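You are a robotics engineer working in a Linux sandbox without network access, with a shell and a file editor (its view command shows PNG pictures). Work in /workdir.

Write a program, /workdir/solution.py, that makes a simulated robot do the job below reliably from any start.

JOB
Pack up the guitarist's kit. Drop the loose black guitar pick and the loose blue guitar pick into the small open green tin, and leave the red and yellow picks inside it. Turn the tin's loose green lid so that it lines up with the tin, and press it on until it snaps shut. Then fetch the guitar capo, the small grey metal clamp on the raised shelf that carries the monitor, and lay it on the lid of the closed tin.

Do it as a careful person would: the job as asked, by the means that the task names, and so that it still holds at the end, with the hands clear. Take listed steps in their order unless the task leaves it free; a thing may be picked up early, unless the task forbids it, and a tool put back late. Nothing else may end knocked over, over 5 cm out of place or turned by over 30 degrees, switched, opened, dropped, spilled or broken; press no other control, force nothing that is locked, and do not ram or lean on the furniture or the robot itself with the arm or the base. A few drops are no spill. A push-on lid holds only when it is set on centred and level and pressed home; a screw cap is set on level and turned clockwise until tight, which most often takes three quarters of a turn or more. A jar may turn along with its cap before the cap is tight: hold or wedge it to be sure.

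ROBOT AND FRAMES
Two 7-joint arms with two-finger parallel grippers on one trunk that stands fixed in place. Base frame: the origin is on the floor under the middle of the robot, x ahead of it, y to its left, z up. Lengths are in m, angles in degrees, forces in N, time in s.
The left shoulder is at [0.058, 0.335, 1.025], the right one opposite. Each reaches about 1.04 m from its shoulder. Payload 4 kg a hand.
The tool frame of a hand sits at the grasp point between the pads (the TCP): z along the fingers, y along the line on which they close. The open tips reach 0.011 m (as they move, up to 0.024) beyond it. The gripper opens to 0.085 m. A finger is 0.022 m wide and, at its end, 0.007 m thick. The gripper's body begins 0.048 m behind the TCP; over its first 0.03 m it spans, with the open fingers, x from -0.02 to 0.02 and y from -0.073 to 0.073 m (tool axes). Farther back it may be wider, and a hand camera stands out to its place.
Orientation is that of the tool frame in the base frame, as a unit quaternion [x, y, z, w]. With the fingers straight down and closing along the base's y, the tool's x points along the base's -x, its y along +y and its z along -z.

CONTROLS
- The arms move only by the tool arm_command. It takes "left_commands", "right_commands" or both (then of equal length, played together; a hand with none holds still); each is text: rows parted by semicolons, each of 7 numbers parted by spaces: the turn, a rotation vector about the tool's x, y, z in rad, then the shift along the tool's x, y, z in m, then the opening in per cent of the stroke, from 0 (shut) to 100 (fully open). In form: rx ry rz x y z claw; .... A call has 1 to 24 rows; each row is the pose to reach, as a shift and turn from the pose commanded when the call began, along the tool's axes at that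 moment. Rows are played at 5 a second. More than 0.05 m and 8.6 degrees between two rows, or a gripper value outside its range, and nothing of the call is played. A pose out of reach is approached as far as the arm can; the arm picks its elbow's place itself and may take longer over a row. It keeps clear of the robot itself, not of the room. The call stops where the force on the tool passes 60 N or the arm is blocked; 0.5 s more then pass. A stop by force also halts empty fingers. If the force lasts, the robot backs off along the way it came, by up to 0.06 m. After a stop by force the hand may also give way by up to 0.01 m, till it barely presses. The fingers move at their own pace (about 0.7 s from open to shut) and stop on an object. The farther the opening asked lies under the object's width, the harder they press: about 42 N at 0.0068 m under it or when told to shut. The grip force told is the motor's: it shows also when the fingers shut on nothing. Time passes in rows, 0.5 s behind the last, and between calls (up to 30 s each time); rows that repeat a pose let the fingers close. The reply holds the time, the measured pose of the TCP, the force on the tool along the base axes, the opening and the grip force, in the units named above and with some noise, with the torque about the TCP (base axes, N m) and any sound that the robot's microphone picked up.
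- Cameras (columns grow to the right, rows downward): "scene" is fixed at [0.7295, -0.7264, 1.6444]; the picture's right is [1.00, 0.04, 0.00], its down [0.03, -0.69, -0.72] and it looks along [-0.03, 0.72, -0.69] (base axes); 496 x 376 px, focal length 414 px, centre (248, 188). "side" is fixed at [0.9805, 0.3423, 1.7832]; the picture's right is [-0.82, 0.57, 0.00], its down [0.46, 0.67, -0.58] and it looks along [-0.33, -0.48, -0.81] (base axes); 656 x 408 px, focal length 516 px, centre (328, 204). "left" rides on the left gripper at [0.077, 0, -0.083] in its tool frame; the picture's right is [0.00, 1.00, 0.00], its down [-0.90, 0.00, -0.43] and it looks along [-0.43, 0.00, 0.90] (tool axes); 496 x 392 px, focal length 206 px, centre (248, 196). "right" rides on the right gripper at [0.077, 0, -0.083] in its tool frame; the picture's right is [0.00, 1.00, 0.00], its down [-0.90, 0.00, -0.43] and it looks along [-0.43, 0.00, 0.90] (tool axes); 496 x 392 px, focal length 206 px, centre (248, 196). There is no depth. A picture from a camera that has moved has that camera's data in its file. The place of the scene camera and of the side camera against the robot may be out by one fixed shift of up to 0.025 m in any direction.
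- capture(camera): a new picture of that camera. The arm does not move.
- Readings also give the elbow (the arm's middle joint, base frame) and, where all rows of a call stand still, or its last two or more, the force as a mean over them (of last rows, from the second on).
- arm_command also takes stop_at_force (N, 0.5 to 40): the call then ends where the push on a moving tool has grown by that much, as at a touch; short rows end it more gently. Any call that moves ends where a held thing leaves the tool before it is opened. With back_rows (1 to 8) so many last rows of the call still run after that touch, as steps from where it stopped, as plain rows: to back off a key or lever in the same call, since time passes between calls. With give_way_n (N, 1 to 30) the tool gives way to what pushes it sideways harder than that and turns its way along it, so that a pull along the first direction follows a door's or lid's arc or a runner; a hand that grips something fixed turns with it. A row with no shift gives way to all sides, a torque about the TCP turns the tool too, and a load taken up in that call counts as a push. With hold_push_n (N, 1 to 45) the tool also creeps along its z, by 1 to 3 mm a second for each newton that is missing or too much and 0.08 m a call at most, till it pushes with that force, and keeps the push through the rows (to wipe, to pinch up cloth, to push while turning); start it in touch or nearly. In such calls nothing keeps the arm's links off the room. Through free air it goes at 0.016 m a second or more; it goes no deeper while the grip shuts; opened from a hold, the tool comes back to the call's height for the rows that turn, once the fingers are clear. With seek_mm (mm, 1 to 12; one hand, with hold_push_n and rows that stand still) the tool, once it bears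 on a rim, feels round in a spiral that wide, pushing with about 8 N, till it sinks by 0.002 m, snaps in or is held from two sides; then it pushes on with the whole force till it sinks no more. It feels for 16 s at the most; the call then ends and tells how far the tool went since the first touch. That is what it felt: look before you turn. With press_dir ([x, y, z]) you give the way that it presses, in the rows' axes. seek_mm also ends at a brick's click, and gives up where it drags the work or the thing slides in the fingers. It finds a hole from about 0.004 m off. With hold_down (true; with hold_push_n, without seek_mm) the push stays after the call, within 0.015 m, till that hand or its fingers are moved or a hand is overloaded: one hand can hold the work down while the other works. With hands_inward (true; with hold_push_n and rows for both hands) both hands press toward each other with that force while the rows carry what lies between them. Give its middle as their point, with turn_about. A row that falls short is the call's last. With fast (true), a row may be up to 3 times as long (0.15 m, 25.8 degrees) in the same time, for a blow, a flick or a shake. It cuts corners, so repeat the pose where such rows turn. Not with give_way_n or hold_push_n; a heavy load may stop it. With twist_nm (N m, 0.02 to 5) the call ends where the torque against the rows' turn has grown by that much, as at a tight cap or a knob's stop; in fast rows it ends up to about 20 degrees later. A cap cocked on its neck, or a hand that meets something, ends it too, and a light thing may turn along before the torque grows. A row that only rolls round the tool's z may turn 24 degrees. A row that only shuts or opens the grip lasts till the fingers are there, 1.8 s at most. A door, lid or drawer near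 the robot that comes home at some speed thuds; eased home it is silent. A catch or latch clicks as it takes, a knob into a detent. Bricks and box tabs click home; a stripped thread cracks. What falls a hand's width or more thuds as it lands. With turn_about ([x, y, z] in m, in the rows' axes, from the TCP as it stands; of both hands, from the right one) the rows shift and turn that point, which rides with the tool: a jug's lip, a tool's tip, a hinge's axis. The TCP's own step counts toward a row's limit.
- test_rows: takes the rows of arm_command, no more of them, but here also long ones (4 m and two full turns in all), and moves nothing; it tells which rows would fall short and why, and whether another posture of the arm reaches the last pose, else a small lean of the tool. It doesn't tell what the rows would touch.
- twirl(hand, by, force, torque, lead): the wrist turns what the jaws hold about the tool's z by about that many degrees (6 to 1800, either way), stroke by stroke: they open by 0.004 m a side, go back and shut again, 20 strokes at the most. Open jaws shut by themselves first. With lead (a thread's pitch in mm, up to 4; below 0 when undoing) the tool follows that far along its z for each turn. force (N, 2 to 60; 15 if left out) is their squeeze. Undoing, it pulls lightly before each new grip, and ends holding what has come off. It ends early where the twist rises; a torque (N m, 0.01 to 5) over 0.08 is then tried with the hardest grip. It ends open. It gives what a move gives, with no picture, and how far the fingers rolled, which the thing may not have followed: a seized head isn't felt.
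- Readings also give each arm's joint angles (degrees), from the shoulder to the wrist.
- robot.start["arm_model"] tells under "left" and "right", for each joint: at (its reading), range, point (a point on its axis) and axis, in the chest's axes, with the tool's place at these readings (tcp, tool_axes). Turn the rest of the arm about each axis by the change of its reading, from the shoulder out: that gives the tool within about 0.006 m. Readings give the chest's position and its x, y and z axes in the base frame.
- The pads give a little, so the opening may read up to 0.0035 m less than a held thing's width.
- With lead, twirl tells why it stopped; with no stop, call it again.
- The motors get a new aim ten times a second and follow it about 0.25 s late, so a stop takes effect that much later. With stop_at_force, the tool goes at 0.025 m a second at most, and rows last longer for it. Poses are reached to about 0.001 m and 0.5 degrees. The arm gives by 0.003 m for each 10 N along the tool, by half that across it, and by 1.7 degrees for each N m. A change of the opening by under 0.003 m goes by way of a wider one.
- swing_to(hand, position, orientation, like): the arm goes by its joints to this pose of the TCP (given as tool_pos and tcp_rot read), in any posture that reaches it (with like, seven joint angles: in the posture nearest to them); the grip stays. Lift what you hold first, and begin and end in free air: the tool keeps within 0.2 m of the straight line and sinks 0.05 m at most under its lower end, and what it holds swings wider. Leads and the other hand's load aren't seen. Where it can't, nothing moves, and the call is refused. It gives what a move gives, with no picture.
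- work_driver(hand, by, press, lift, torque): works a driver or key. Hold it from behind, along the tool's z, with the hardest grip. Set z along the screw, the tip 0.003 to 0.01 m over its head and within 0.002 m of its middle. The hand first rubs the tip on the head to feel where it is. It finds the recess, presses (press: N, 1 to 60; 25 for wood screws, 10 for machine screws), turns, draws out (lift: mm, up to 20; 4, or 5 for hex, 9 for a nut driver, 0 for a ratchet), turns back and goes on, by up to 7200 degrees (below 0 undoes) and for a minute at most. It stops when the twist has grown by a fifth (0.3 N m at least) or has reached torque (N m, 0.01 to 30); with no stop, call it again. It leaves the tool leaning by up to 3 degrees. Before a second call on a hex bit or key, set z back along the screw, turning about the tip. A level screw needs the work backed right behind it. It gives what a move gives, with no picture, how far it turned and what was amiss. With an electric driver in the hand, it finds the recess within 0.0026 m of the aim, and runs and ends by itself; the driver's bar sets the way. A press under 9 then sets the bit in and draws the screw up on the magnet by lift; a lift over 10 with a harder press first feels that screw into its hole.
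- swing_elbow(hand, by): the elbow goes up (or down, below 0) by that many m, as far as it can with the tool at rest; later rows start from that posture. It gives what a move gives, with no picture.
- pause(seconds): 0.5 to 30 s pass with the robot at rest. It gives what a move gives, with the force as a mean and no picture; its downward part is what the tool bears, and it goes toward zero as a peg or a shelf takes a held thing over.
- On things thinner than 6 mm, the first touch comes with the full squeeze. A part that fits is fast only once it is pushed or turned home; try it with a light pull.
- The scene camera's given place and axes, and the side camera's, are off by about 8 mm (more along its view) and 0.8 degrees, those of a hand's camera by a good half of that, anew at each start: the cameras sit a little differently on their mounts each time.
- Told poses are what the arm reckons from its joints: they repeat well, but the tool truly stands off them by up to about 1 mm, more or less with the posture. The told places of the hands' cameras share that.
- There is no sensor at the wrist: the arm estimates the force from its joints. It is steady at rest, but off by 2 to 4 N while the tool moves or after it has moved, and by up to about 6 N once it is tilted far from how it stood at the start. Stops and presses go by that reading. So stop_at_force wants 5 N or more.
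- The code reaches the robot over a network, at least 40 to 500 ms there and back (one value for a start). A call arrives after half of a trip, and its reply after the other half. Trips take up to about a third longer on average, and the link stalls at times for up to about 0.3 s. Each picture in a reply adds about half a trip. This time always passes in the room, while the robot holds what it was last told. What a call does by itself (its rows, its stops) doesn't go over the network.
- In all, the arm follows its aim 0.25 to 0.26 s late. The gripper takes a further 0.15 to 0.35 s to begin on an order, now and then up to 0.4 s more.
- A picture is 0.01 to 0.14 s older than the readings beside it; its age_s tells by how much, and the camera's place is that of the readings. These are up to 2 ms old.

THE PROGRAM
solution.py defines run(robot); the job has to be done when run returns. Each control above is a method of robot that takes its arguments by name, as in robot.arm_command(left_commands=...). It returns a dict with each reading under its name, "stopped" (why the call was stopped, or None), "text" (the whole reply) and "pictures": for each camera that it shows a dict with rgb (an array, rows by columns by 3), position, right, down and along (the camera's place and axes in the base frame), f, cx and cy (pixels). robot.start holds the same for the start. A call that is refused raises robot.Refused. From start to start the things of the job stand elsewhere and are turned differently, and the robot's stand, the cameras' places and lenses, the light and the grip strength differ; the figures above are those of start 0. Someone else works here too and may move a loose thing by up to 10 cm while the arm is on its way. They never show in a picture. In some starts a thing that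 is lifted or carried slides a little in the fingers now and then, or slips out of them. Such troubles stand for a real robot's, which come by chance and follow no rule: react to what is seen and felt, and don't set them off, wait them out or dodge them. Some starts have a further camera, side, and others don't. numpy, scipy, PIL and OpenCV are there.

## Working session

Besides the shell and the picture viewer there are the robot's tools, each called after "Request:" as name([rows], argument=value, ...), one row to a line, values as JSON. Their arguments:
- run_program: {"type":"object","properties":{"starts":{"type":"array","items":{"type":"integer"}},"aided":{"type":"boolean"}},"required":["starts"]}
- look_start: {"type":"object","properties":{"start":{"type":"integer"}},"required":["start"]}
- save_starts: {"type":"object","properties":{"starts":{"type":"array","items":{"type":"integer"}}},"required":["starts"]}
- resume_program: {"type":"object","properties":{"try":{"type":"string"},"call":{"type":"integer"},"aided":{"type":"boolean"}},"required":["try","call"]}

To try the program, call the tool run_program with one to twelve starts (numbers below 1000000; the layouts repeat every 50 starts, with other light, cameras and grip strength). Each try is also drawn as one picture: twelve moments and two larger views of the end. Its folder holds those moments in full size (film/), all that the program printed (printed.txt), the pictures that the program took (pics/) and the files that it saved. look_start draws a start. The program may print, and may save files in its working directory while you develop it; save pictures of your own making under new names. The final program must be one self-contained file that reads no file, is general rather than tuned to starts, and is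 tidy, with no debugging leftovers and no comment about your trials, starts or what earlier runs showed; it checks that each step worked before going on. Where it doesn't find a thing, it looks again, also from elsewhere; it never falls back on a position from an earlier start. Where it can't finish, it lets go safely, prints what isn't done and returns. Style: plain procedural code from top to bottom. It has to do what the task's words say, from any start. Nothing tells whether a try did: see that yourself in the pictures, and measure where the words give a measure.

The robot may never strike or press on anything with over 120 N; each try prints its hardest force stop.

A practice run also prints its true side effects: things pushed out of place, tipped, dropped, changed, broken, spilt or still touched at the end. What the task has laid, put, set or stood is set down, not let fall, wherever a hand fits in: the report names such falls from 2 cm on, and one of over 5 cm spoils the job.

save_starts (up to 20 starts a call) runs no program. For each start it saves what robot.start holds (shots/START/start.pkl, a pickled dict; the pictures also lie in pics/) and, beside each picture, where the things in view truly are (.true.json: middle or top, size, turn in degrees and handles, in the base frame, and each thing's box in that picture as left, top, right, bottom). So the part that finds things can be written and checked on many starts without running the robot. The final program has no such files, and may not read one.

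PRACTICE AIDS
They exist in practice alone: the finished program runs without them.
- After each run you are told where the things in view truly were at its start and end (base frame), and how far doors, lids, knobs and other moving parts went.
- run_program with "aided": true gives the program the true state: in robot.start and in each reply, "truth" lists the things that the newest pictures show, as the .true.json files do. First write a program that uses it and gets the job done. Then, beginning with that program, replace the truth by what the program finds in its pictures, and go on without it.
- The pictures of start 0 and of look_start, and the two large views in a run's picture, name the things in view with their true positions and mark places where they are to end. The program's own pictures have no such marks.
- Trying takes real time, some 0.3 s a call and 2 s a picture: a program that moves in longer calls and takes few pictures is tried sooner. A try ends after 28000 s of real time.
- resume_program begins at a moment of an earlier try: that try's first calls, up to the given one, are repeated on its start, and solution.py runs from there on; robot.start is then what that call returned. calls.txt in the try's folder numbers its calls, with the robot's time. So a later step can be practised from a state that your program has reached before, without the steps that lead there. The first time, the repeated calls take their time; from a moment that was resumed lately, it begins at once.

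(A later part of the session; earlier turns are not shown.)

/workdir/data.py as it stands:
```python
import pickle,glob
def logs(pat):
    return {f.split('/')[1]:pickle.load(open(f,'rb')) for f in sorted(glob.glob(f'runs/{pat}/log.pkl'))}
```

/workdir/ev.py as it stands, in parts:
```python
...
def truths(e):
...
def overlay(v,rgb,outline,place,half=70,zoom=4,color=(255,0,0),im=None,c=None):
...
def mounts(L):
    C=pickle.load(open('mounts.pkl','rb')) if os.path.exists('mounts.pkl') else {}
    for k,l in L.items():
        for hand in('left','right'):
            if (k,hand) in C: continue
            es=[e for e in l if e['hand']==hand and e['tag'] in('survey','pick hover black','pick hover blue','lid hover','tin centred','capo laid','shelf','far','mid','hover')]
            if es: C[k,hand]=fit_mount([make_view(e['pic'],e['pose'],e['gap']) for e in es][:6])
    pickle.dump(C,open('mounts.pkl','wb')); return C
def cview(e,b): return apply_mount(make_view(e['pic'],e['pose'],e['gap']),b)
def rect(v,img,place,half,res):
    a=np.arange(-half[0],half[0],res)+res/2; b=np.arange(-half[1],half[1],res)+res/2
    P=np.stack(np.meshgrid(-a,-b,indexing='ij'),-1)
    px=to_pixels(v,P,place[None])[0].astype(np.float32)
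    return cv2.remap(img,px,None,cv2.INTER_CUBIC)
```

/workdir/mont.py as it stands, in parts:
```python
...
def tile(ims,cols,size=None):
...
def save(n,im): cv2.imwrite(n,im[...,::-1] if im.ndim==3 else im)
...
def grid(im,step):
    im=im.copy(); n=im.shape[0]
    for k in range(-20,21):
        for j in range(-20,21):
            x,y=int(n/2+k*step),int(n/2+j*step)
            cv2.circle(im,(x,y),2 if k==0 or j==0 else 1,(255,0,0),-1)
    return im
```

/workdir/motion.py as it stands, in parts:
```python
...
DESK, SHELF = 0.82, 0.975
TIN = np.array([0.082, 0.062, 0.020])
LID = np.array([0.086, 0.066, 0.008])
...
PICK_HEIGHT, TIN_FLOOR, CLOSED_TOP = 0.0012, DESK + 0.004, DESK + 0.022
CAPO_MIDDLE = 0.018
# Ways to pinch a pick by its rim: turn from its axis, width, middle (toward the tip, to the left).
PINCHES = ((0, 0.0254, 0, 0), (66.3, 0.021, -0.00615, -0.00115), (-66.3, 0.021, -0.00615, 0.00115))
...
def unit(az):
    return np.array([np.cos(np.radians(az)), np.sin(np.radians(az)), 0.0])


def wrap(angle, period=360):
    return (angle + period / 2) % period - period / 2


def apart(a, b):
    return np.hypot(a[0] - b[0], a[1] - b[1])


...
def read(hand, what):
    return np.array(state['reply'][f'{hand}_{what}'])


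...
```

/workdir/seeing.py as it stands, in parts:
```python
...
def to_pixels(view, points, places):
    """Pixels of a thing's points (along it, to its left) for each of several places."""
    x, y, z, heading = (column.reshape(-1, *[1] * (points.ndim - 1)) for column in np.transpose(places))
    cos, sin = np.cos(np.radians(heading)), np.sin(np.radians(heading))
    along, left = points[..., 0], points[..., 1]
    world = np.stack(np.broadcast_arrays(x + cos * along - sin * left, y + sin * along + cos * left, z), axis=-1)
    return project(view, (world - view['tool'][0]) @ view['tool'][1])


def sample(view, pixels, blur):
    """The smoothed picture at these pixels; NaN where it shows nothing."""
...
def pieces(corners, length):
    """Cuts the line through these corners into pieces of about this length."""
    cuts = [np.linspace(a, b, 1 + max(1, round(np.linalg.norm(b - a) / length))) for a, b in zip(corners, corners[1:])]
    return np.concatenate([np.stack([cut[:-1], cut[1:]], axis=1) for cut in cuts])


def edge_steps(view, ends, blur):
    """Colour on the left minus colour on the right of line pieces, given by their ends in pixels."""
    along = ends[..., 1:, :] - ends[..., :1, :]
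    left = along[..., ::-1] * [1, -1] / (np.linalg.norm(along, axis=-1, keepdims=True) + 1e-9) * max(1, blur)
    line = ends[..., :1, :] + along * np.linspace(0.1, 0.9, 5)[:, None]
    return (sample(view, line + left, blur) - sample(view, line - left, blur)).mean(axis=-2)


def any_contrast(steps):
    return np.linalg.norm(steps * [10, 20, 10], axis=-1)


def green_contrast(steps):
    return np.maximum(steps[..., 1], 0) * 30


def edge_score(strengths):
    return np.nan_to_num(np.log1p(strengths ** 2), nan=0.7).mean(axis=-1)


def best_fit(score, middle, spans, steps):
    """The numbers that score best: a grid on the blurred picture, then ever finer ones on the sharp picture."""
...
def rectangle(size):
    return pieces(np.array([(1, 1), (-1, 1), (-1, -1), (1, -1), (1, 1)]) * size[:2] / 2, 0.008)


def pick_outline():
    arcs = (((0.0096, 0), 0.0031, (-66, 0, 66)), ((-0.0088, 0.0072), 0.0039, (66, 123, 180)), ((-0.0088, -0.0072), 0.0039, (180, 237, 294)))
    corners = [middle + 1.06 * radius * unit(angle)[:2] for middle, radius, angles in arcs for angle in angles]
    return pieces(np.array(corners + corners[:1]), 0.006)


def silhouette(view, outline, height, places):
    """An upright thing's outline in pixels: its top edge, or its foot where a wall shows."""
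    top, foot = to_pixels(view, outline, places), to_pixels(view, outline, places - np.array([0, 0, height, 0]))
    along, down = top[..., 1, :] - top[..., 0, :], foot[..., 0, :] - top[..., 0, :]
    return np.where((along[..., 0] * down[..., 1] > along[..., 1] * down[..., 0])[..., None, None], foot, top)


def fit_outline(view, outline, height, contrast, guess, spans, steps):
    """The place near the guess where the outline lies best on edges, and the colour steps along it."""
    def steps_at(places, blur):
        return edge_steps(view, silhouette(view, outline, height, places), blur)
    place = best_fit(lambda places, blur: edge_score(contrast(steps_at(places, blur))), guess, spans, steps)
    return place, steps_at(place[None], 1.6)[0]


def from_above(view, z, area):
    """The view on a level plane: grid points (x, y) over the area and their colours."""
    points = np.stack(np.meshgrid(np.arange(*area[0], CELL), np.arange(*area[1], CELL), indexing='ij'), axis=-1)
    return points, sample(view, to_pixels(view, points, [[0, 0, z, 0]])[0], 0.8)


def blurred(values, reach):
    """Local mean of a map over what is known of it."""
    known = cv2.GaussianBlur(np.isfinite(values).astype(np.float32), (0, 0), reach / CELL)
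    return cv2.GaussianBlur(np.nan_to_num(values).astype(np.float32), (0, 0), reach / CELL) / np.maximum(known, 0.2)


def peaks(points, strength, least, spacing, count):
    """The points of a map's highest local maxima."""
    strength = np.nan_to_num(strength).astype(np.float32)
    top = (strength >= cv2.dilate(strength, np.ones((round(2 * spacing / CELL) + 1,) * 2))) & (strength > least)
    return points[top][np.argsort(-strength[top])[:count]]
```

View /workdir/v/a.png

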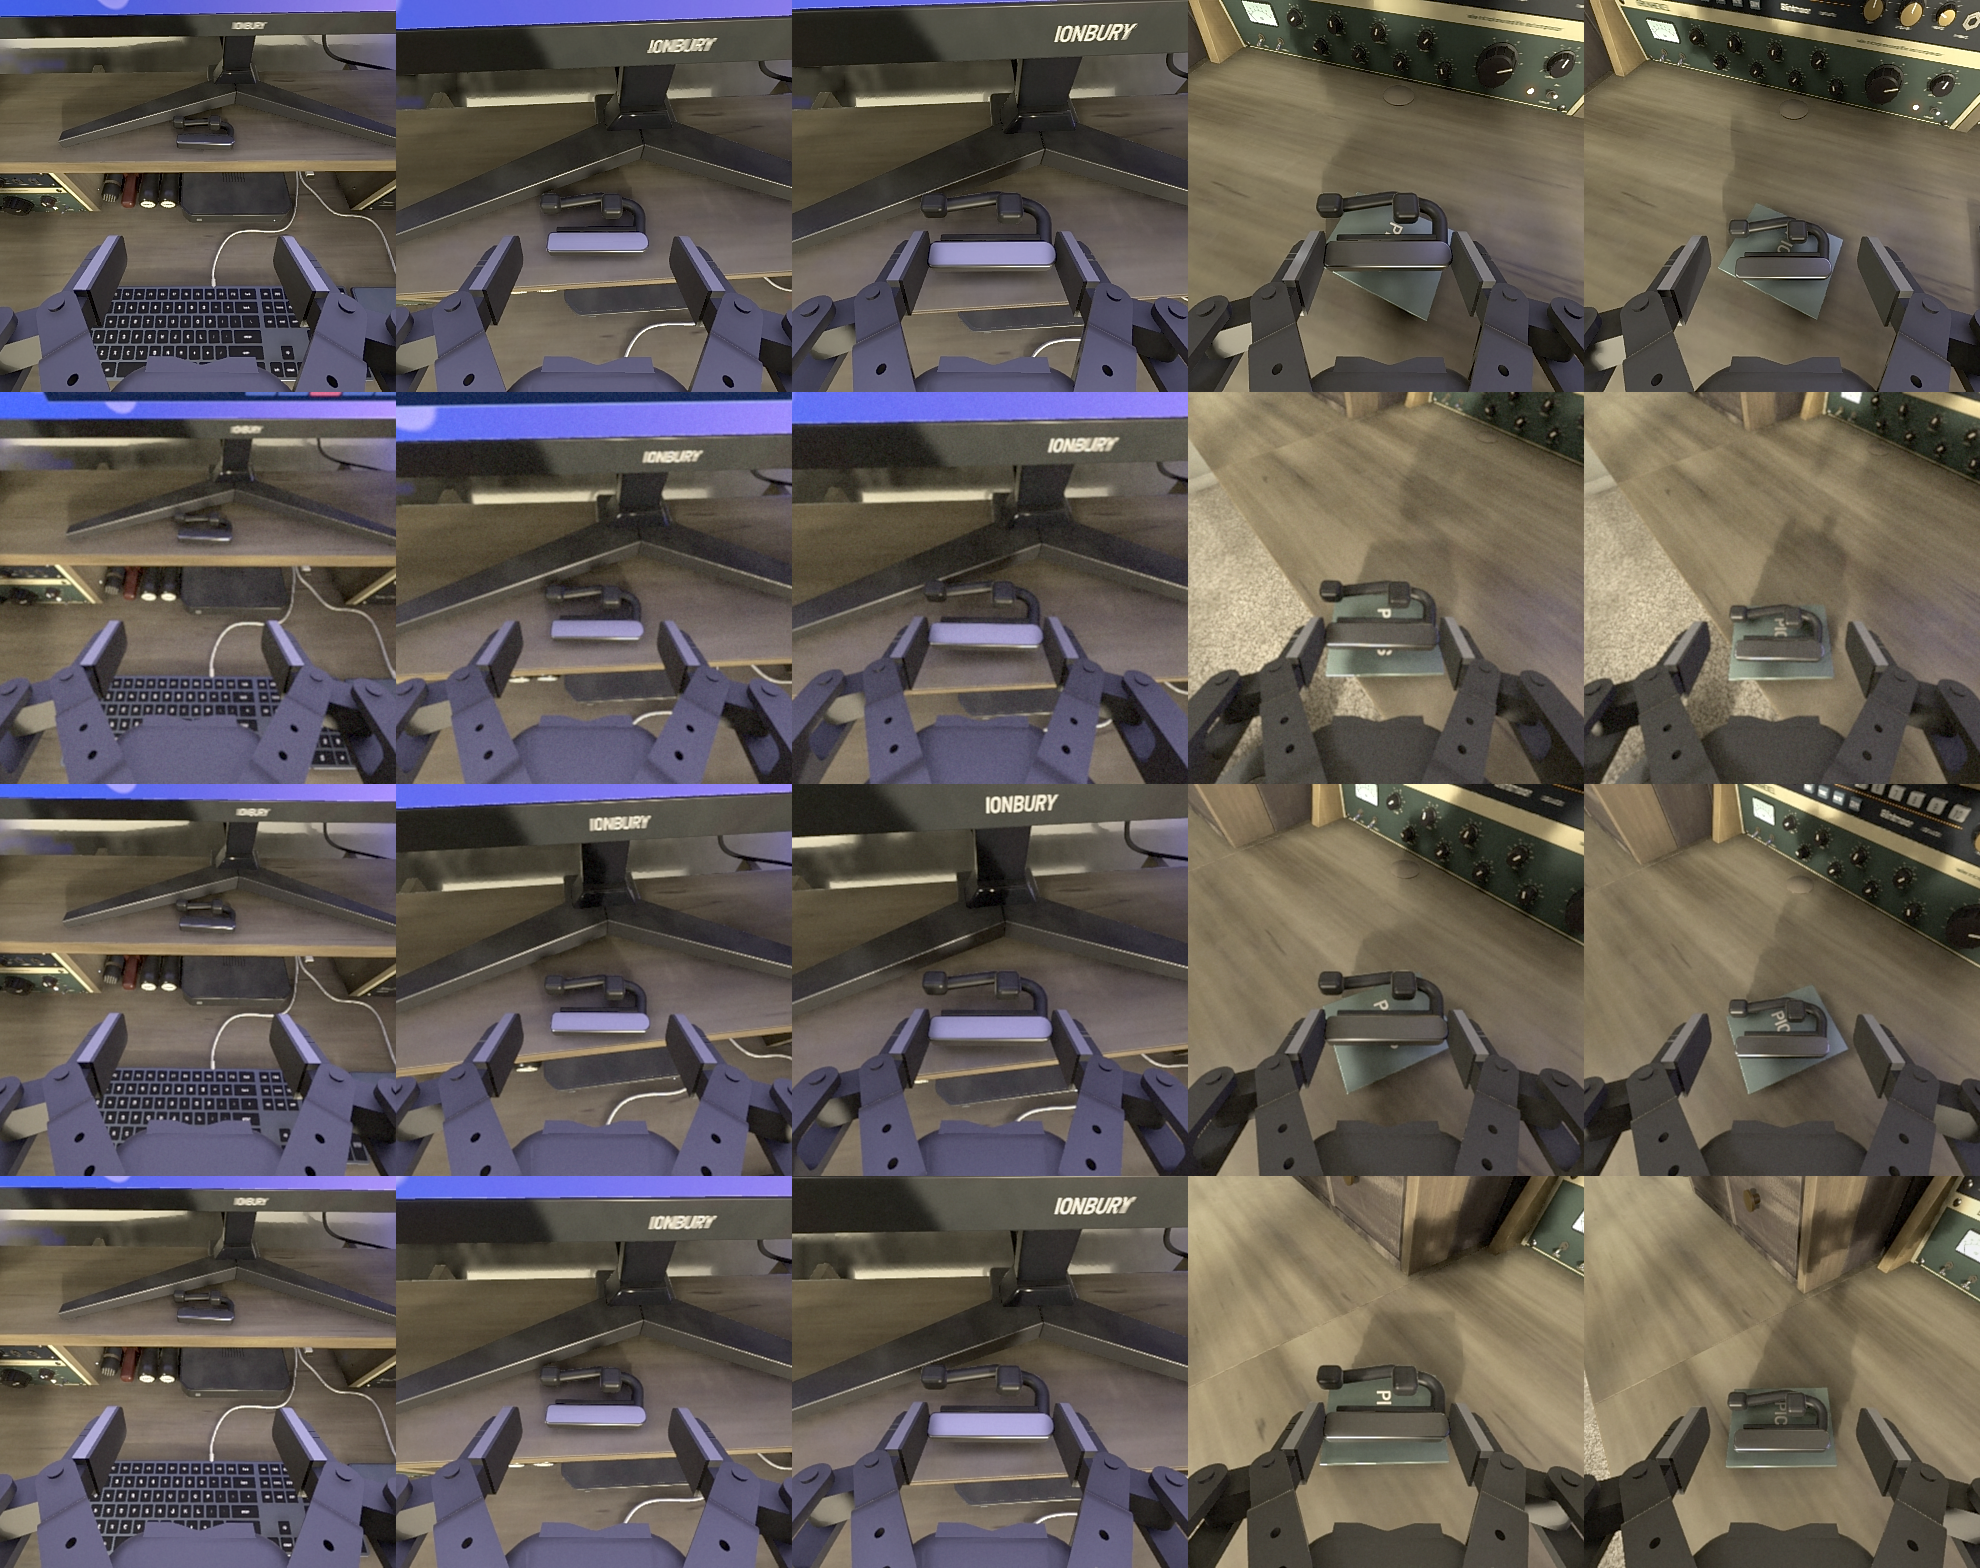

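```bash
cd /workdir; cat > t8.py <<'E'
exec(open('motion.py').read()); CELL=0.0015; exec(open('seeing.py').read()); exec(open('ev.py').read())
L={**logs('016*'),**logs('013*')}; C=mounts(L)
ims=[]
for k in('016_start61','016_start77'):
  for tag in('shelf','capo hover','capo laid'):
    e=[e for e in L[k] if e['tag']==tag][-1]; v=cview(e,C[k,e['hand']]); T=truths(e)['capo']
    print(tag,[t for t in e['truth'] if t['name']=='guitar capo'])
    pl=np.array([T[0],T[1],T[2]+0.004,T[3]+90])
    res=0.00018
    im=rect(v,gam(e['pic']['rgb'],0.55),pl,(0.05,0.057),res)
    ims.append(grid(im,0.01/res) if 0 else im)
    for a in range(-4,5):
        for b in range(-5,6): cv2.circle(ims[-1],(int(im.shape[1]/2+b*0.01/res),int(im.shape[0]/2+a*0.01/res)),3 if a==0 or b==0 else 1,(255,0,0),-1)
save('v/a.png',tile(ims,3))
E
python3 t8.py
```

```text
shelf [{'name': 'guitar capo', 'centre': [0.988, -0.308, 0.987], 'size': [0.087, 0.055, 0.023], 'yaw': -93.0, 'tilt': 2, 'foot_top_z': [0.975, 1.0]}]
capo hover [{'name': 'guitar capo', 'centre': [0.988, -0.308, 0.987], 'size': [0.087, 0.055, 0.023], 'yaw': -93.0, 'tilt': 2, 'foot_top_z': [0.975, 1.0]}]
capo laid [{'name': 'guitar capo', 'centre': [0.716, 0.067, 0.852], 'size': [0.087, 0.055, 0.023], 'yaw': -70.0, 'tilt': 2, 'foot_top_z': [0.839, 0.864]}]
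shelf [{'name': 'guitar capo', 'centre': [0.988, -0.308, 0.987], 'size': [0.087, 0.055, 0.023], 'yaw': -93.0, 'tilt': 2, 'foot_top_z': [0.975, 1.0]}]
capo hover [{'name': 'guitar capo', 'centre': [0.988, -0.308, 0.987], 'size': [0.087, 0.055, 0.023], 'yaw': -93.0, 'tilt': 2, 'foot_top_z': [0.975, 1.0]}]
capo laid [{'name': 'guitar capo', 'centre': [0.637, 0.306, 0.852], 'size': [0.087, 0.055, 0.023], 'yaw': -35.0, 'tilt': 2, 'foot_top_z': [0.839, 0.864]}]
```

View /workdir/v/a.png

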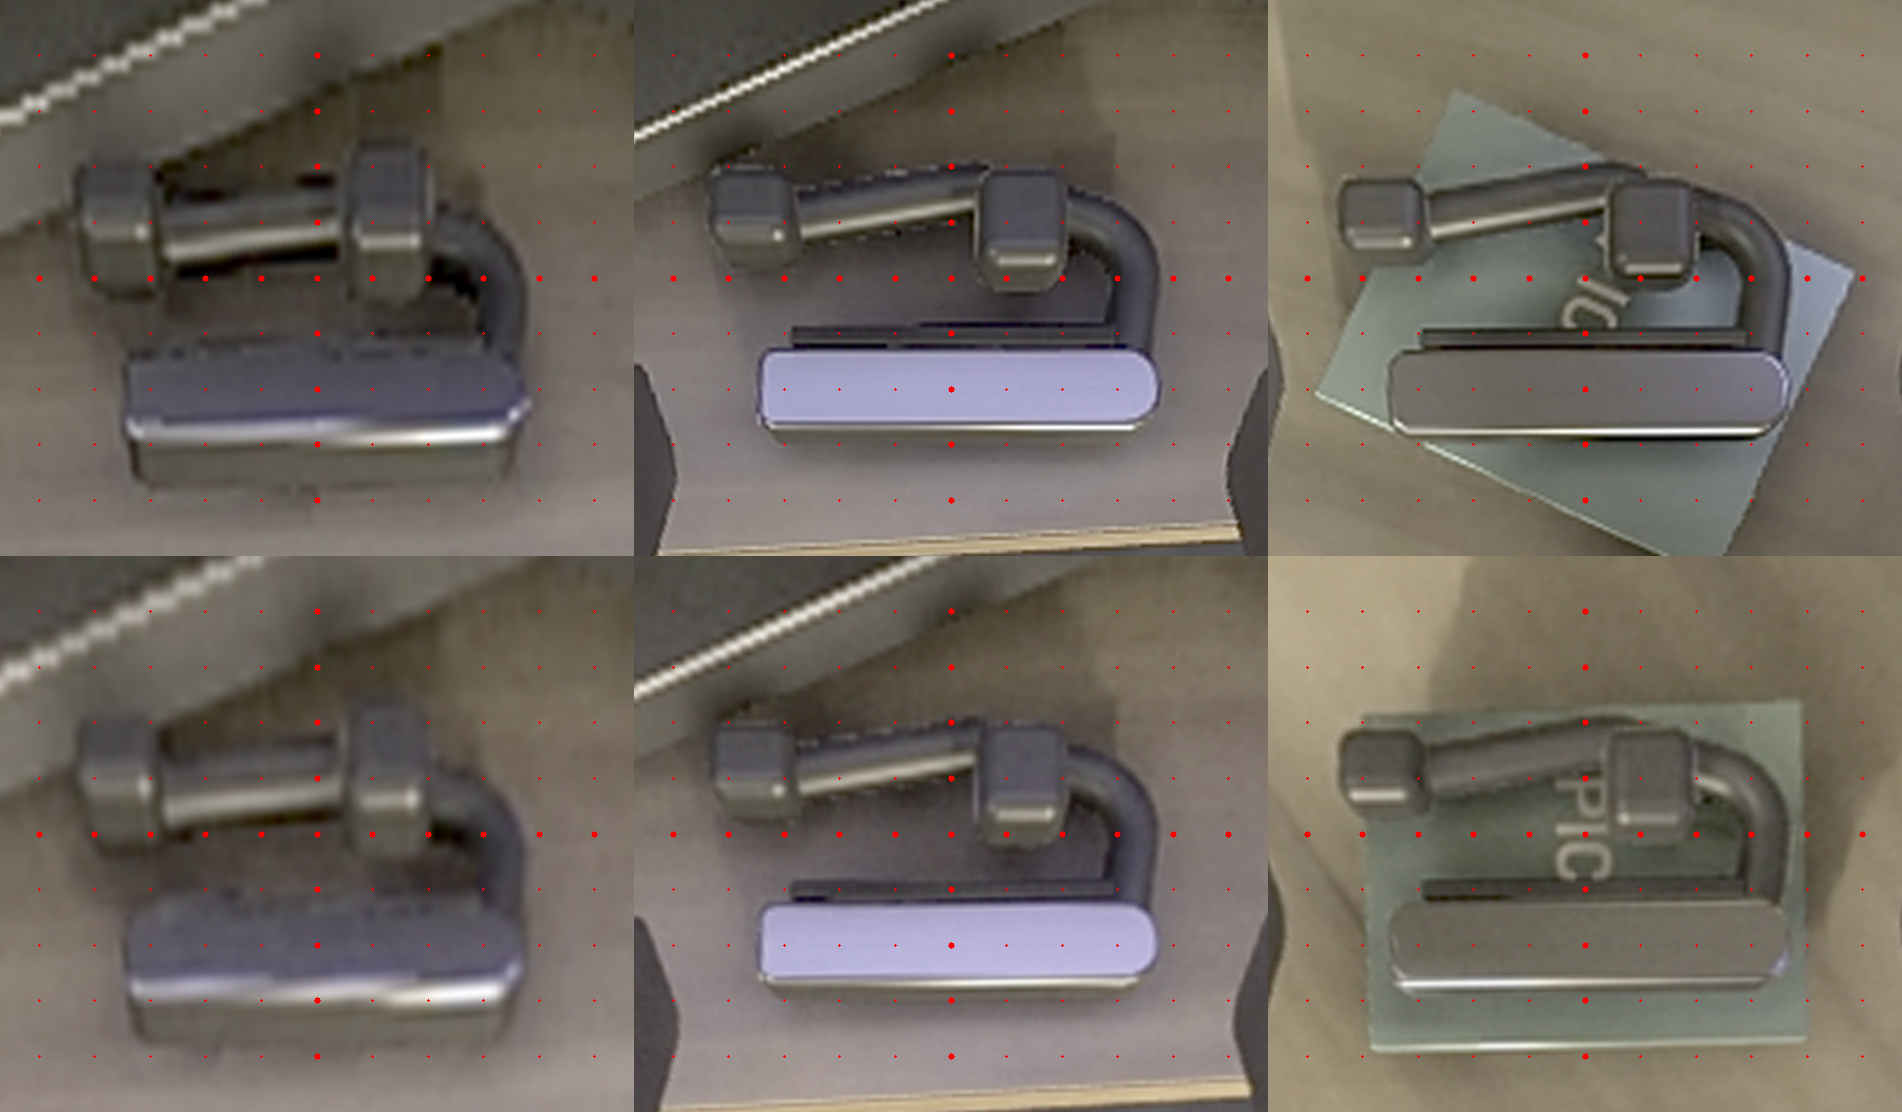

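```bash
cd /workdir; python3 - <<'E'
s=open('seeing.py').read()
s=s.replace('''    """Pixels of a thing's points (along it, to its left) for each of several places."""''','''    """Pixels of a thing's points (along it, to its left and maybe up) for each of several places."""''')
s=s.replace('''    along, left = points[..., 0], points[..., 1]
    world = np.stack(np.broadcast_arrays(x + cos * along - sin * left, y + sin * along + cos * left, z), axis=-1)''','''    along, left, up = points[..., 0], points[..., 1], points[..., 2:].sum(axis=-1)
    world = np.stack([x + cos * along - sin * left, y + sin * along + cos * left, z + up], axis=-1)''')
s=s.replace('''def silhouette(''','''def capo_outline():
    """Edges of the bar, the frame, the lever and the two blocks, from the middle of the bar's top."""
    lines = (([(-7, 33), (-7, -31), (-3, -35.5), (3, -35.5), (7, -31), (7, 33), (5, 35.5), (-5, 35.5), (-7, 33)], 0),
             ([(9, -36.5), (22, -36.5), (31, -32), (36, -23)], -6), ([(12, -28), (24, -27)], -6),
             ([(37, 28), (41, 0)], -6), ([(27, 28), (31, 0)], -6),
             ([(25, 29), (39, 29), (39, 44), (25, 44), (25, 29)], 2), ([(20, -18), (36, -18), (36, -2), (20, -2), (20, -18)], 7))
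    return np.concatenate([pieces(np.array([(*corner, up) for corner in corners]) / 1000, 0.012) for corners, up in lines])


def silhouette(''')
s+='''

def find_picks(view, z=DESK + PICK_HEIGHT, area=WORK_AREA):
    """The picks that a view shows at this height, as (quality, colour, place)."""
    outline, found = pick_outline(), []
    points, colours = from_above(view, z, area)
    spots = any_contrast(blurred(colours, 0.003) - blurred(colours, 0.011)) * np.isfinite(colours[..., 0])
    for seed in peaks(points, spots, 0.7, 0.012, 50):
        place, steps = fit_outline(view, outline, 0, any_contrast, [*seed, z, 0], (0.006, 0.006, 0, 60), (0.002, 0.002, 1, 12))
        if np.mean(any_contrast(steps) > 0.7) < 0.7:
            continue
        # The outline nearly repeats every third of a turn about its centroid.
        turned = [place + [*(0.0026 * (unit(place[3] + turn) - unit(place[3]))), turn] for turn in (0, 120, -120)]
        fits = [fit_outline(view, outline, 0, any_contrast, guess, (0.002, 0.002, 0, 8), (0.001, 0.001, 1, 4)) for guess in turned]
        place, steps = max(fits, key=lambda fit: edge_score(any_contrast(edge_steps(view, to_pixels(view, outline, fit[0][None]), 0.8)))[0])
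        inside, around = (colours_at(view, np.multiply.outer(scales, outline), place) for scales in ((0.2, 0.45, 0.7), (1.5, 1.7)))
        if np.isnan(steps).mean() > 0.15 or not len(around) or not area[0][0] < place[0] < area[0][1]:
            continue
        colour, ground = np.median(inside, axis=0), np.median(around, axis=0)
        unevenness = np.percentile(any_contrast(inside - colour), 80) + np.median(any_contrast(around - ground))
        quality = np.nanpercentile(any_contrast(steps), 15) / (unevenness + 0.3)
        if colour[1] > 0.15 or (colour[0] > ground[0] and colour[2] > 0):
            found.append((quality, 'blue', place))
        elif colour[1] > -0.35 and colour[2] > -0.55 and colour[0] < ground[0] + 0.1:
            found.append((quality, 'black', place))
    return [pick for pick in found if pick[0] > 0.0]


def colours_at(view, points, place):
    """The colours of those points of a thing that can be seen."""
    colours = sample(view, to_pixels(view, points, place[None]), 0.8).reshape(-1, 3)
    return colours[np.isfinite(colours[:, 0])]


def fit_box(view, name, guess, spans, steps, least_seen):
    """The green tin or lid near a guess, as (quality, name, place), or None."""
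    place, steps = fit_outline(view, rectangle(SIZES[name]), SIZES[name][2], green_contrast, guess, spans, steps)
    seen, good = np.isfinite(steps[:, 1]).mean(), (green_contrast(steps) > 1.3).mean()
    return (good, name, place) if seen > least_seen and good > 0.78 * seen else None


def find_boxes(view):
    """The lid and the open tin, which is told by the red and yellow picks in it."""
    points, colours = from_above(view, DESK + 0.012, WORK_AREA)
    if np.isfinite(colours).mean() < 0.01:
        return []
    green = np.clip(colours[..., 1] - np.nanpercentile(colours[..., 1], 35), 0, 0.2)
    vivid = blurred(np.maximum(-colours[..., 1], -colours[..., 2]), 0.003) > 0.5
    found = []
    for seed in peaks(points, blurred(green, 0.016) * np.isfinite(green), 0.09, 0.03, 6):
        name = 'tin' if vivid[np.linalg.norm(points - seed, axis=-1) < 0.042].any() else 'lid'
        found.append(fit_box(view, name, [*seed, DESK + SIZES[name][2], 0], (0.027, 0.027, 0, 90), (0.003, 0.003, 1, 5), 0.65))
    return [box for box in found if box]


def find_capo(view, z, area):
    """The capo with its bar's top at this height, as (quality, name, place), or None."""
    points, colours = from_above(view, z, area)
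    busy = blurred(np.minimum(any_contrast(colours - blurred(colours, 0.003)), 3), 0.014)
    outline, found = capo_outline() - [CAPO_MIDDLE, 0, 0], []
    for seed in peaks(points, busy * np.isfinite(colours[..., 0]), 0.4, 0.02, 6):
        place, steps = fit_outline(view, outline, 0, any_contrast, [*seed, z, 0], (0.025, 0.025, 0, 180), (0.0025, 0.0025, 1, 5))
        found.append((edge_score(any_contrast(edge_steps(view, to_pixels(view, outline, place[None]), 0.8)))[0], 'capo', place))
    return found
'''
open('seeing.py','w').write(s)
s=open('motion.py').read()
s=s.replace("CAPO_MIDDLE = 0.018\n","CAPO_MIDDLE = 0.0195\nSIZES = {'tin': TIN, 'lid': LID}\nWORK_AREA, SHELF_AREA, CELL = ((0.502, 0.92), (-0.35, 0.55)), ((0.93, 1.10), (-0.55, -0.05)), 0.0015\n")
open('motion.py','w').write(s)
E
cat > t9.py <<'E'
exec(open('motion.py').read()); exec(open('seeing.py').read()); exec(open('ev.py').read())
import warnings; warnings.simplefilter('ignore')
L={**logs('016*'),**logs('013*')}; C=mounts(L)
t0=time.time();n=0;tq=[];fq=[]
for k,l in L.items():
    for i,e in enumerate(l):
        if e['tag'] not in('survey','lid hover','tin centred','dropped black','dropped blue','pick hover black'): continue
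        v=cview(e,C[k,e['hand']]); T=truths(e); n+=1
        B=find_boxes(v)
        for q,nm,p in B:
            d=apart(p,T[nm]); y=wrap(p[3]-T[nm][3],180)
            if d>0.004 or abs(y)>3: print('OFF',k,i,e['tag'],nm,q,p,d*1000,y)
        for nm in('tin','lid'):
            if nm in T and nm not in[b[1] for b in B]:
                s=np.isfinite(sample(v,to_pixels(v,rectangle(SIZES[nm]),T[nm][None]),0.8)).mean()
                if s>0.72: print('MISS',k,i,e['tag'],nm,s)
print((time.time()-t0)/n,n)
for k,l in L.items():
    for i,e in enumerate(l):
        v=cview(e,C[k,e['hand']]); T=truths(e)
        if e['tag'] in('dropped black','dropped blue'):
            t=T['tin']; P=find_picks(v,TIN_FLOOR+0.003,((t[0]-0.04,t[0]+0.04),(t[1]-0.04,t[1]+0.04)))
            print(k,e['tag'],[(round(q,2),c,round(min(apart(p,x) for x in T['picks'])*1000)) for q,c,p in sorted(P,key=lambda x:-x[0])[:3]])
E
python3 t9.py; cat > t10.py <<'E'
exec(open('motion.py').read()); exec(open('seeing.py').read()); exec(open('ev.py').read())
import warnings; warnings.simplefilter('ignore')
L={**logs('016*'),**logs('013*')}; C=mounts(L)
t0=time.time();n=0
for k,l in L.items():
    for i,e in enumerate(l):
        if e['tag'] not in('shelf','capo hover','capo laid'): continue
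        v=cview(e,C[k,e['hand']]); T=truths(e); n+=1; t=T['capo']
        F=find_capo(v,t[2]+0.004,WORK_AREA if e['tag']=='capo laid' else SHELF_AREA)
        print(k[4:],e['tag'],[(round(float(q),2),round(apart(p,t)*1000),round(wrap(p[3]-t[3]-90))) for q,c,p in sorted(F,key=lambda x:-x[0])[:4]])
print((time.time()-t0)/n)
E
python3 t10.py
```

```text
OFF 016_start53 0 survey lid 1.0 [ 0.63  0.15  0.83 -0.16] 5.314797297400881 -0.15625
OFF 016_start53 2 survey tin 0.9444444444444444 [ 0.74 -0.06  0.84 41.09] 4.048171848185143 1.09375
MISS 016_start61 2 survey lid 0.8157894736842105
MISS 016_start66 2 survey lid 0.9210526315789473
MISS 016_start71 4 pick hover black tin 0.8055555555555556
OFF 016_start82 1 survey lid 1.0 [ 0.63  0.25  0.83 -0.62] 5.064910691465009 -0.625
MISS 016_start82 4 pick hover black tin 0.7222222222222222
MISS 013_start0 5 dropped black tin 0.8611111111111112
MISS 013_start2 8 dropped black tin 0.9166666666666666
MISS 013_start26 3 survey tin 0.7777777777777778
0.705386388976619 106
016_start53 dropped black []
016_start53 dropped blue [(np.float64(0.13), 'black', 40), (np.float64(0.1), 'black', 20)]
016_start57 dropped black [(np.float64(0.21), 'black', 31)]
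016_start57 dropped blue [(np.float64(0.17), 'black', 19)]
016_start61 dropped black [(np.float64(0.17), 'blue', 29), (np.float64(0.1), 'black', 23)]
016_start61 dropped blue [(np.float64(0.07), 'black', 22), (np.float64(0.07), 'black', 21), (np.float64(0.05), 'black', 29)]
016_start66 dropped black [(np.float64(0.33), 'black', 24), (np.float64(0.1), 'black', 25)]
016_start66 dropped blue [(np.float64(0.09), 'black', 25), (np.float64(0.06), 'black', 24)]
016_start71 dropped black [(np.float64(1.05), 'black', 0)]
016_start71 dropped blue [(np.float64(0.12), 'black', 31), (np.float64(0.11), 'black', 25)]
016_start77 dropped black [(np.float64(0.15), 'black', 42), (np.float64(0.05), 'black', 26)]
016_start77 dropped blue [(np.float64(0.28), 'black', 24), (np.float64(0.03), 'black', 26)]
016_start82 dropped black [(np.float64(0.08), 'black', 26), (np.float64(0.07), 'black', 30)]
016_start82 dropped blue [(np.float64(0.31), 'black', 33), (np.float64(0.19), 'black', 21), (np.float64(0.07), 'black', 25)]
016_start86 dropped black [(np.float64(0.13), 'black', 27)]
016_start86 dropped blue [(np.float64(0.09), 'black', 30)]
013_start0 dropped black [(np.float64(1.04), 'black', 0), (np.float64(0.42), 'black', 32), (np.float64(0.17), 'black', 21)]
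013_start0 dropped blue [(np.float64(0.2), 'black', 31), (np.float64(0.06), 'black', 19)]
013_start13 dropped black [(np.float64(0.13), 'black', 25), (np.float64(0.07), 'black', 26), (np.float64(0.06), 'black', 27)]
013_start13 dropped blue [(np.float64(0.14), 'black', 27), (np.float64(0.11), 'black', 27), (np.float64(0.06), 'blue', 23)]
013_start2 dropped black [(np.float64(0.18), 'black', 29), (np.float64(0.07), 'black', 26)]
013_start2 dropped blue [(np.float64(0.11), 'black', 25), (np.float64(0.06), 'black', 29)]
013_start26 dropped black [(np.float64(0.13), 'black', 26), (np.float64(0.11), 'blue', 30), (np.float64(0.11), 'black', 26)]
013_start26 dropped blue [(np.float64(0.12), 'black', 21), (np.float64(0.08), 'black', 25)]
start53 shelf [(2.38, 3, 1), (1.38, 147, -154), (1.31, 115, -115), (1.28, 82, 24)]
start53 capo hover [(3.06, 3, -1), (1.37, 74, 24), (1.18, 169, -22), (1.18, 169, -22)]
start53 capo laid [(3.22, 2, -1), (2.69, 126, 172), (2.33, 274, 21), (1.89, 373, 97)]
start57 shelf [(2.42, 2, 1), (1.74, 53, 23), (1.4, 114, 138), (1.38, 149, -155)]
start57 capo hover [(2.83, 1, -1), (2.17, 40, 179), (1.42, 48, -179), (1.21, 180, -23)]
start57 capo laid [(2.21, 152, 150), (2.19, 1, -1), (1.98, 314, -127), (1.95, 279, 35)]
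start61 shelf [(2.35, 2, 1), (1.58, 51, 23), (1.45, 230, 156), (1.39, 147, -154)]
start61 capo hover [(2.93, 2, -1), (1.52, 130, -160), (1.33, 74, 24), (1.19, 147, 159)]
start61 capo laid [(2.36, 2, 1), (1.8, 311, -141), (1.71, 416, -60), (1.67, 347, 124)]
start66 shelf [(2.23, 3, 0), (2.23, 3, 0), (1.54, 110, 138), (1.52, 224, 155)]
start66 capo hover [(2.41, 1, 0), (1.97, 40, 179), (1.4, 138, -33), (1.28, 49, -180)]
start66 capo laid [(1.89, 392, 112), (1.86, 364, 118), (1.82, 387, -105), (1.8, 2, 1)]
start71 shelf [(2.37, 4, -1), (1.5, 223, 154), (1.49, 47, 22), (1.38, 110, 139)]
start71 capo hover [(1.39, 42, 179), (1.39, 79, 27), (1.32, 135, -156), (1.11, 140, -16)]
start71 capo hover [(2.05, 41, 180), (1.4, 81, 28), (1.33, 139, -172), (1.32, 135, -149)]
start71 capo laid [(2.08, 3, -1), (1.72, 236, -72), (1.65, 233, -69), (1.56, 198, 88)]
start77 shelf [(2.31, 1, 0), (2.31, 1, 0), (1.53, 229, 155), (1.47, 146, -154)]
start77 capo hover [(2.77, 2, 0), (1.54, 124, -168), (1.12, 177, -23), (0.99, 160, 24)]
start77 capo laid [(2.14, 1, 1), (1.58, 291, -134), (1.42, 289, -144), (1.4, 239, -91)]
start82 shelf [(2.35, 2, 2), (1.79, 114, 153), (1.78, 48, 23), (1.56, 227, 157)]
start82 capo hover [(2.67, 2, 0), (2.12, 40, 179), (1.48, 126, -160), (1.23, 166, -19)]
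start82 capo laid [(2.32, 3, 0), (1.88, 161, -29), (1.88, 171, 118), (1.83, 205, 156)]
start86 shelf [(2.45, 3, 1), (1.71, 51, 23), (1.47, 230, 157), (1.39, 147, -153)]
start86 capo hover [(2.82, 2, -1), (1.63, 119, -175), (1.37, 74, 24), (1.34, 156, -178)]
start86 capo laid [(2.05, 2, 0), (1.86, 167, -49), (1.8, 182, -68), (1.68, 326, -86)]
start0 shelf [(2.37, 3, 2), (1.6, 119, 136), (1.57, 229, 158), (1.53, 112, 143)]
start0 capo hover [(3.01, 2, 0), (2.32, 40, -180), (1.69, 130, -162), (1.34, 174, -22)]
start0 capo laid [(2.33, 3, 1), (2.27, 431, -84), (2.23, 378, -28), (2.22, 351, -30)]
start13 shelf [(2.3, 3, 1), (2.3, 3, 1), (1.43, 145, -154), (1.43, 215, 155)]
start13 capo hover [(2.45, 3, -1), (1.95, 40, 179), (1.4, 139, -15), (1.09, 171, -23)]
start13 capo laid [(2.1, 2, 0), (1.35, 363, 123), (0.87, 410, 140)]
start2 shelf [(2.42, 3, 0), (1.59, 54, 23), (1.58, 231, 156), (1.45, 146, -154)]
start2 capo hover [(2.97, 3, -1), (1.68, 120, -174), (1.15, 167, -23), (1.12, 153, 158)]
start2 capo laid [(2.52, 4, 0), (1.42, 342, -48), (1.4, 116, -29), (1.32, 121, -40)]
start26 shelf [(2.57, 5, -2), (1.47, 210, 157), (1.43, 115, 140), (1.41, 121, 13)]
start26 capo hover [(2.3, 3, -2), (1.66, 135, -163), (1.61, 82, 28), (1.6, 80, 28)]
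start26 capo hover [(2.03, 39, 180), (1.53, 82, 29), (1.53, 138, -155), (1.48, 83, 29)]
start26 capo laid [(2.15, 3, 0), (1.96, 231, -42), (1.89, 246, -43), (1.81, 340, 93)]
3.979655058760392
```

```bash
cd /workdir; python3 - <<'E'
s=open('seeing.py').read()
s=s.replace('''    spots = any_contrast(blurred(colours, 0.003) - blurred(colours, 0.011)) * np.isfinite(colours[..., 0])
    for seed in peaks(points, spots, 0.7, 0.012, 50):
''','''    spots = (blurred(colours, 0.003) - blurred(colours, 0.011)) * np.isfinite(colours)
    for seed in [seed for cue in (-spots[..., 0], spots[..., 1] + spots[..., 2]) for seed in peaks(points, cue, 0.08, 0.009, 30)]:
''')
a=s.index('def find_capo')
s=s[:a]+'''def find_capo(view, z, area):
    """The capo with its bar's top at this height, as (quality, name, place)."""
    edges = capo_outline() - [CAPO_MIDDLE, 0, 0]
    smooth = [pieces(np.array(line) / 1000, 0.012) for line in ([(-2, -30), (-2, 30)], [(2, -30), (2, 30)], [(-22, -30), (-22, 30)])]
    smooth = np.concatenate(smooth + [[np.array([(-0.004, left), (0.004, left)]) for left in np.arange(-0.025, 0.03, 0.01)]]) - [CAPO_MIDDLE, 0]

    def score(places, blur):
        on, off = (edge_score(any_contrast(edge_steps(view, to_pixels(view, lines, places), blur))) for lines in (edges, smooth))
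        return on - off
    points, colours = from_above(view, z, area)
    busy = blurred(np.minimum(any_contrast(colours - blurred(colours, 0.003)), 2), 0.012) * np.isfinite(colours[..., 0])
    places = [best_fit(score, [*seed, z, 0], (0.027, 0.027, 0, 180), (0.003, 0.003, 1, 6)) for seed in peaks(points, busy, 0.4, 0.015, 10)]
    return [(score(place[None], 0.8)[0], 'capo', place) for place in places]
'''
open('seeing.py','w').write(s)
E
sed -i 's/^        B=find_boxes(v)/        B=find_boxes(v) if 0 else []; continue/; s/round(q,2),c,round(min/round(float(q),2),c,round(min/' t9.py; (python3 t9.py > o9.txt &  python3 t10.py > o10.txt; wait); cat o9.txt o10.txt
```

```text
start53 shelf [(2.02, 296, -175), (1.78, 180, -177), (1.12, 35, -154), (1.11, 146, -155)]
start53 capo hover [(3.04, 3, -1), (1.98, 39, -179), (1.41, 175, -177), (1.13, 129, -31)]
start53 capo laid [(3.13, 2, -1), (1.8, 395, -37), (1.56, 133, 174), (1.54, 205, 64)]
start57 shelf [(1.49, 194, -178), (1.24, 225, 156), (1.15, 150, -154), (1.11, 42, 86)]
start57 capo hover [(2.78, 1, -1), (1.82, 40, 179), (1.03, 51, -179), (0.99, 133, -155)]
start57 capo laid [(2.05, 17, 0), (1.6, 274, 51), (1.6, 274, 51), (1.49, 176, 150)]
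start61 shelf [(1.99, 203, -177), (1.63, 46, 2), (1.57, 227, -176), (1.24, 147, -154)]
start61 capo hover [(2.9, 2, -1), (1.9, 40, 180), (1.38, 173, -177), (1.15, 128, -29)]
start61 capo laid [(2.28, 2, 1), (1.71, 291, -136), (1.52, 415, -60), (1.23, 357, -62)]
start66 shelf [(1.42, 49, 2), (1.15, 224, 155), (1.1, 145, -153), (0.98, 105, 38)]
start66 capo hover [(2.37, 3, -1), (1.63, 40, 180), (0.99, 98, -81), (0.99, 98, -81)]
start66 capo laid [(1.5, 461, -97), (1.4, 2, 2), (1.37, 438, -97), (1.32, 28, 0)]
start71 shelf [(1.47, 51, 1), (1.29, 145, -155), (1.25, 224, 154), (1.01, 30, -155)]
start71 capo hover [(1.09, 32, 3), (0.93, 88, -171), (0.93, 104, -64), (0.91, 145, -112)]
start71 capo hover [(1.74, 41, 180), (1.04, 107, -77), (1.02, 79, -144), (0.96, 160, 161)]
start71 capo laid [(1.95, 3, -1), (1.63, 331, -85), (1.36, 369, -82), (1.12, 212, -48)]
start77 shelf [(1.84, 202, -176), (1.63, 228, -174), (1.56, 49, 3), (1.34, 146, -153)]
start77 capo hover [(2.74, 2, 0), (1.76, 40, -180), (1.2, 171, -176), (0.93, 129, 76)]
start77 capo laid [(2.06, 1, 1), (1.22, 303, -123), (1.13, 213, -93), (1.11, 256, -20)]
start82 shelf [(1.6, 49, 3), (1.28, 227, 157), (1.22, 146, -153), (1.19, 109, 45)]
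start82 capo hover [(2.63, 2, 0), (1.8, 40, 179), (1.32, 46, 178), (0.99, 100, -82)]
start82 capo laid [(2.25, 3, 0), (1.37, 206, 28), (1.23, 182, -29), (1.13, 330, 119)]
start86 shelf [(1.63, 49, 2), (1.54, 190, -177), (1.22, 229, 157), (1.2, 147, -154)]
start86 capo hover [(2.8, 2, -1), (1.82, 40, 180), (1.06, 126, -28), (0.97, 148, 41)]
start86 capo laid [(2.0, 2, 0), (2.0, 2, 0), (1.41, 261, -89), (1.29, 168, -50)]
start0 shelf [(2.01, 202, -177), (1.52, 231, -175), (1.21, 146, -153), (1.18, 36, -154)]
start0 capo hover [(2.97, 2, 0), (1.95, 40, 180), (1.21, 128, -30), (1.1, 107, -76)]
start0 capo laid [(2.25, 3, 1), (2.25, 3, 1), (1.99, 427, -83), (1.99, 430, -84)]
start13 shelf [(1.72, 299, -176), (1.54, 48, 2), (1.26, 145, -154), (1.2, 143, -154)]
start13 capo hover [(2.41, 3, -1), (1.62, 40, 179), (0.96, 127, -30), (0.9, 175, -116)]
start13 capo laid [(2.03, 2, 0), (0.89, 369, -55), (0.82, 394, 140), (0.74, 410, 138)]
start2 shelf [(1.88, 228, -177), (1.82, 201, -178), (1.22, 69, -155), (1.21, 229, 151)]
start2 capo hover [(2.93, 3, -1), (2.93, 3, -1), (1.95, 39, -180), (1.04, 163, -22)]
start2 capo laid [(2.43, 3, 0), (1.3, 269, -47), (1.13, 103, -19), (1.12, 145, 155)]
start26 shelf [(2.08, 265, 179), (1.74, 5, -2), (1.52, 48, 2), (1.25, 143, -154)]
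start26 capo hover [(1.94, 3, -2), (1.1, 139, -23), (1.04, 108, -81), (1.01, 145, 49)]
start26 capo hover [(1.67, 40, 179), (1.1, 110, -74), (1.1, 110, -74), (1.0, 144, -179)]
start26 capo laid [(2.05, 4, -2), (1.52, 405, -80), (1.42, 364, -73), (1.15, 249, -46)]
5.547415557660554Traceback (most recent call last):
  File "/workdir/t9.py", line 3, in <module>
    L={**logs('016*'),**logs('013*')}; C=mounts(L)
                                         ~~~~~~^^^
  File "<string>", line 25, in mounts
EOFError: Ran out of input
```

```bash
cd /workdir; sed -i 's/^    pickle.dump(C,open(.mounts.pkl.,.wb.)); return C/    if len(C)>n0: pickle.dump(C,open("mounts.pkl","wb"))\n    return C/; s/^    for k,l in L.items():\n        for hand/X/' ev.py; python3 - <<'E'
s=open('/workdir/ev.py').read()
s=s.replace("else {}\n    for k,l","else {}\n    n0=len(C)\n    for k,l"); open('/workdir/ev.py','w').write(s)
E
cat > t8.py <<'E'
exec(open('motion.py').read()); exec(open('seeing.py').read()); exec(open('ev.py').read())
L={**logs('016*'),**logs('013*')}; C=mounts(L)
ims=[]
for k,tag,j in(('016_start71','shelf',0),('016_start71','capo hover',0),('016_start71','capo hover',1),('013_start26','capo hover',1),('016_start66','capo laid',0),('016_start57','capo laid',0)):
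    e=[e for e in L[k] if e['tag']==tag][j]; v=cview(e,C[k,e['hand']]); T=truths(e)['capo']
    pl=np.array([T[0],T[1],T[2]+0.004,T[3]+90]); O=capo_outline()-[CAPO_MIDDLE,0.0015,0]
    im,c=overlay(v,e['pic']['rgb'],O,pl,half=90,zoom=3.5); ims.append(im); print(T)
save('v/a.png',tile(ims,3))
E
python3 t8.py; python3 t9.py
```

```text
[  0.99  -0.31   0.99 -93.  ]
[  0.98  -0.34   0.99 -97.  ]
[  0.98  -0.34   0.99 -97.  ]
[  0.98  -0.39   0.99 -98.  ]
[  0.54   0.06   0.85 -41.  ]
[  0.67   0.06   0.85 -60.  ]
0.0025727209055198814 106
016_start53 dropped black [(0.23, 'black', 22), (0.17, 'black', 13), (0.14, 'blue', 26)]
016_start53 dropped blue [(1.11, 'blue', 1), (1.08, 'blue', 1), (0.17, 'black', 27)]
016_start57 dropped black [(2.2, 'black', 1), (0.59, 'black', 7), (0.35, 'black', 3)]
016_start57 dropped blue [(2.58, 'blue', 1), (0.27, 'blue', 29), (0.17, 'black', 19)]
016_start61 dropped black [(0.41, 'black', 2), (0.4, 'black', 2), (0.17, 'blue', 29)]
016_start61 dropped blue [(0.75, 'blue', 0), (0.19, 'black', 21), (0.17, 'black', 23)]
016_start66 dropped black [(0.59, 'black', 1), (0.33, 'black', 24), (0.33, 'black', 24)]
016_start66 dropped blue [(1.54, 'blue', 0), (0.09, 'black', 30), (0.09, 'black', 17)]
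016_start71 dropped black [(1.05, 'black', 0), (0.78, 'black', 1), (0.18, 'black', 15)]
016_start71 dropped blue [(1.85, 'blue', 1), (1.14, 'blue', 2), (0.14, 'black', 24)]
016_start77 dropped black [(1.21, 'black', 1), (0.15, 'black', 42), (0.12, 'black', 25)]
016_start77 dropped blue [(1.6, 'blue', 2), (0.98, 'blue', 2), (0.28, 'black', 24)]
016_start82 dropped black [(0.17, 'black', 23), (0.12, 'black', 16), (0.1, 'black', 7)]
016_start82 dropped blue [(1.22, 'blue', 0), (1.22, 'blue', 0), (0.76, 'blue', 1)]
016_start86 dropped black [(0.87, 'black', 1), (0.13, 'black', 27), (0.09, 'black', 27)]
016_start86 dropped blue [(1.3, 'blue', 1), (0.17, 'black', 26), (0.16, 'black', 19)]
013_start0 dropped black [(1.04, 'black', 0), (1.04, 'black', 0), (1.03, 'black', 0)]
013_start0 dropped blue [(0.86, 'blue', 1), (0.86, 'blue', 1), (0.2, 'black', 31)]
013_start13 dropped black [(1.28, 'black', 1), (0.17, 'blue', 13), (0.13, 'black', 25)]
013_start13 dropped blue [(0.85, 'blue', 1), (0.83, 'blue', 1), (0.14, 'black', 27)]
013_start2 dropped black [(1.64, 'black', 2), (1.64, 'black', 2), (1.64, 'black', 2)]
013_start2 dropped blue [(0.65, 'blue', 1), (0.18, 'black', 7), (0.16, 'black', 26)]
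013_start26 dropped black [(0.87, 'black', 1), (0.87, 'black', 1), (0.29, 'black', 29)]
013_start26 dropped blue [(0.62, 'black', 1), (0.12, 'black', 21), (0.09, 'black', 27)]
```

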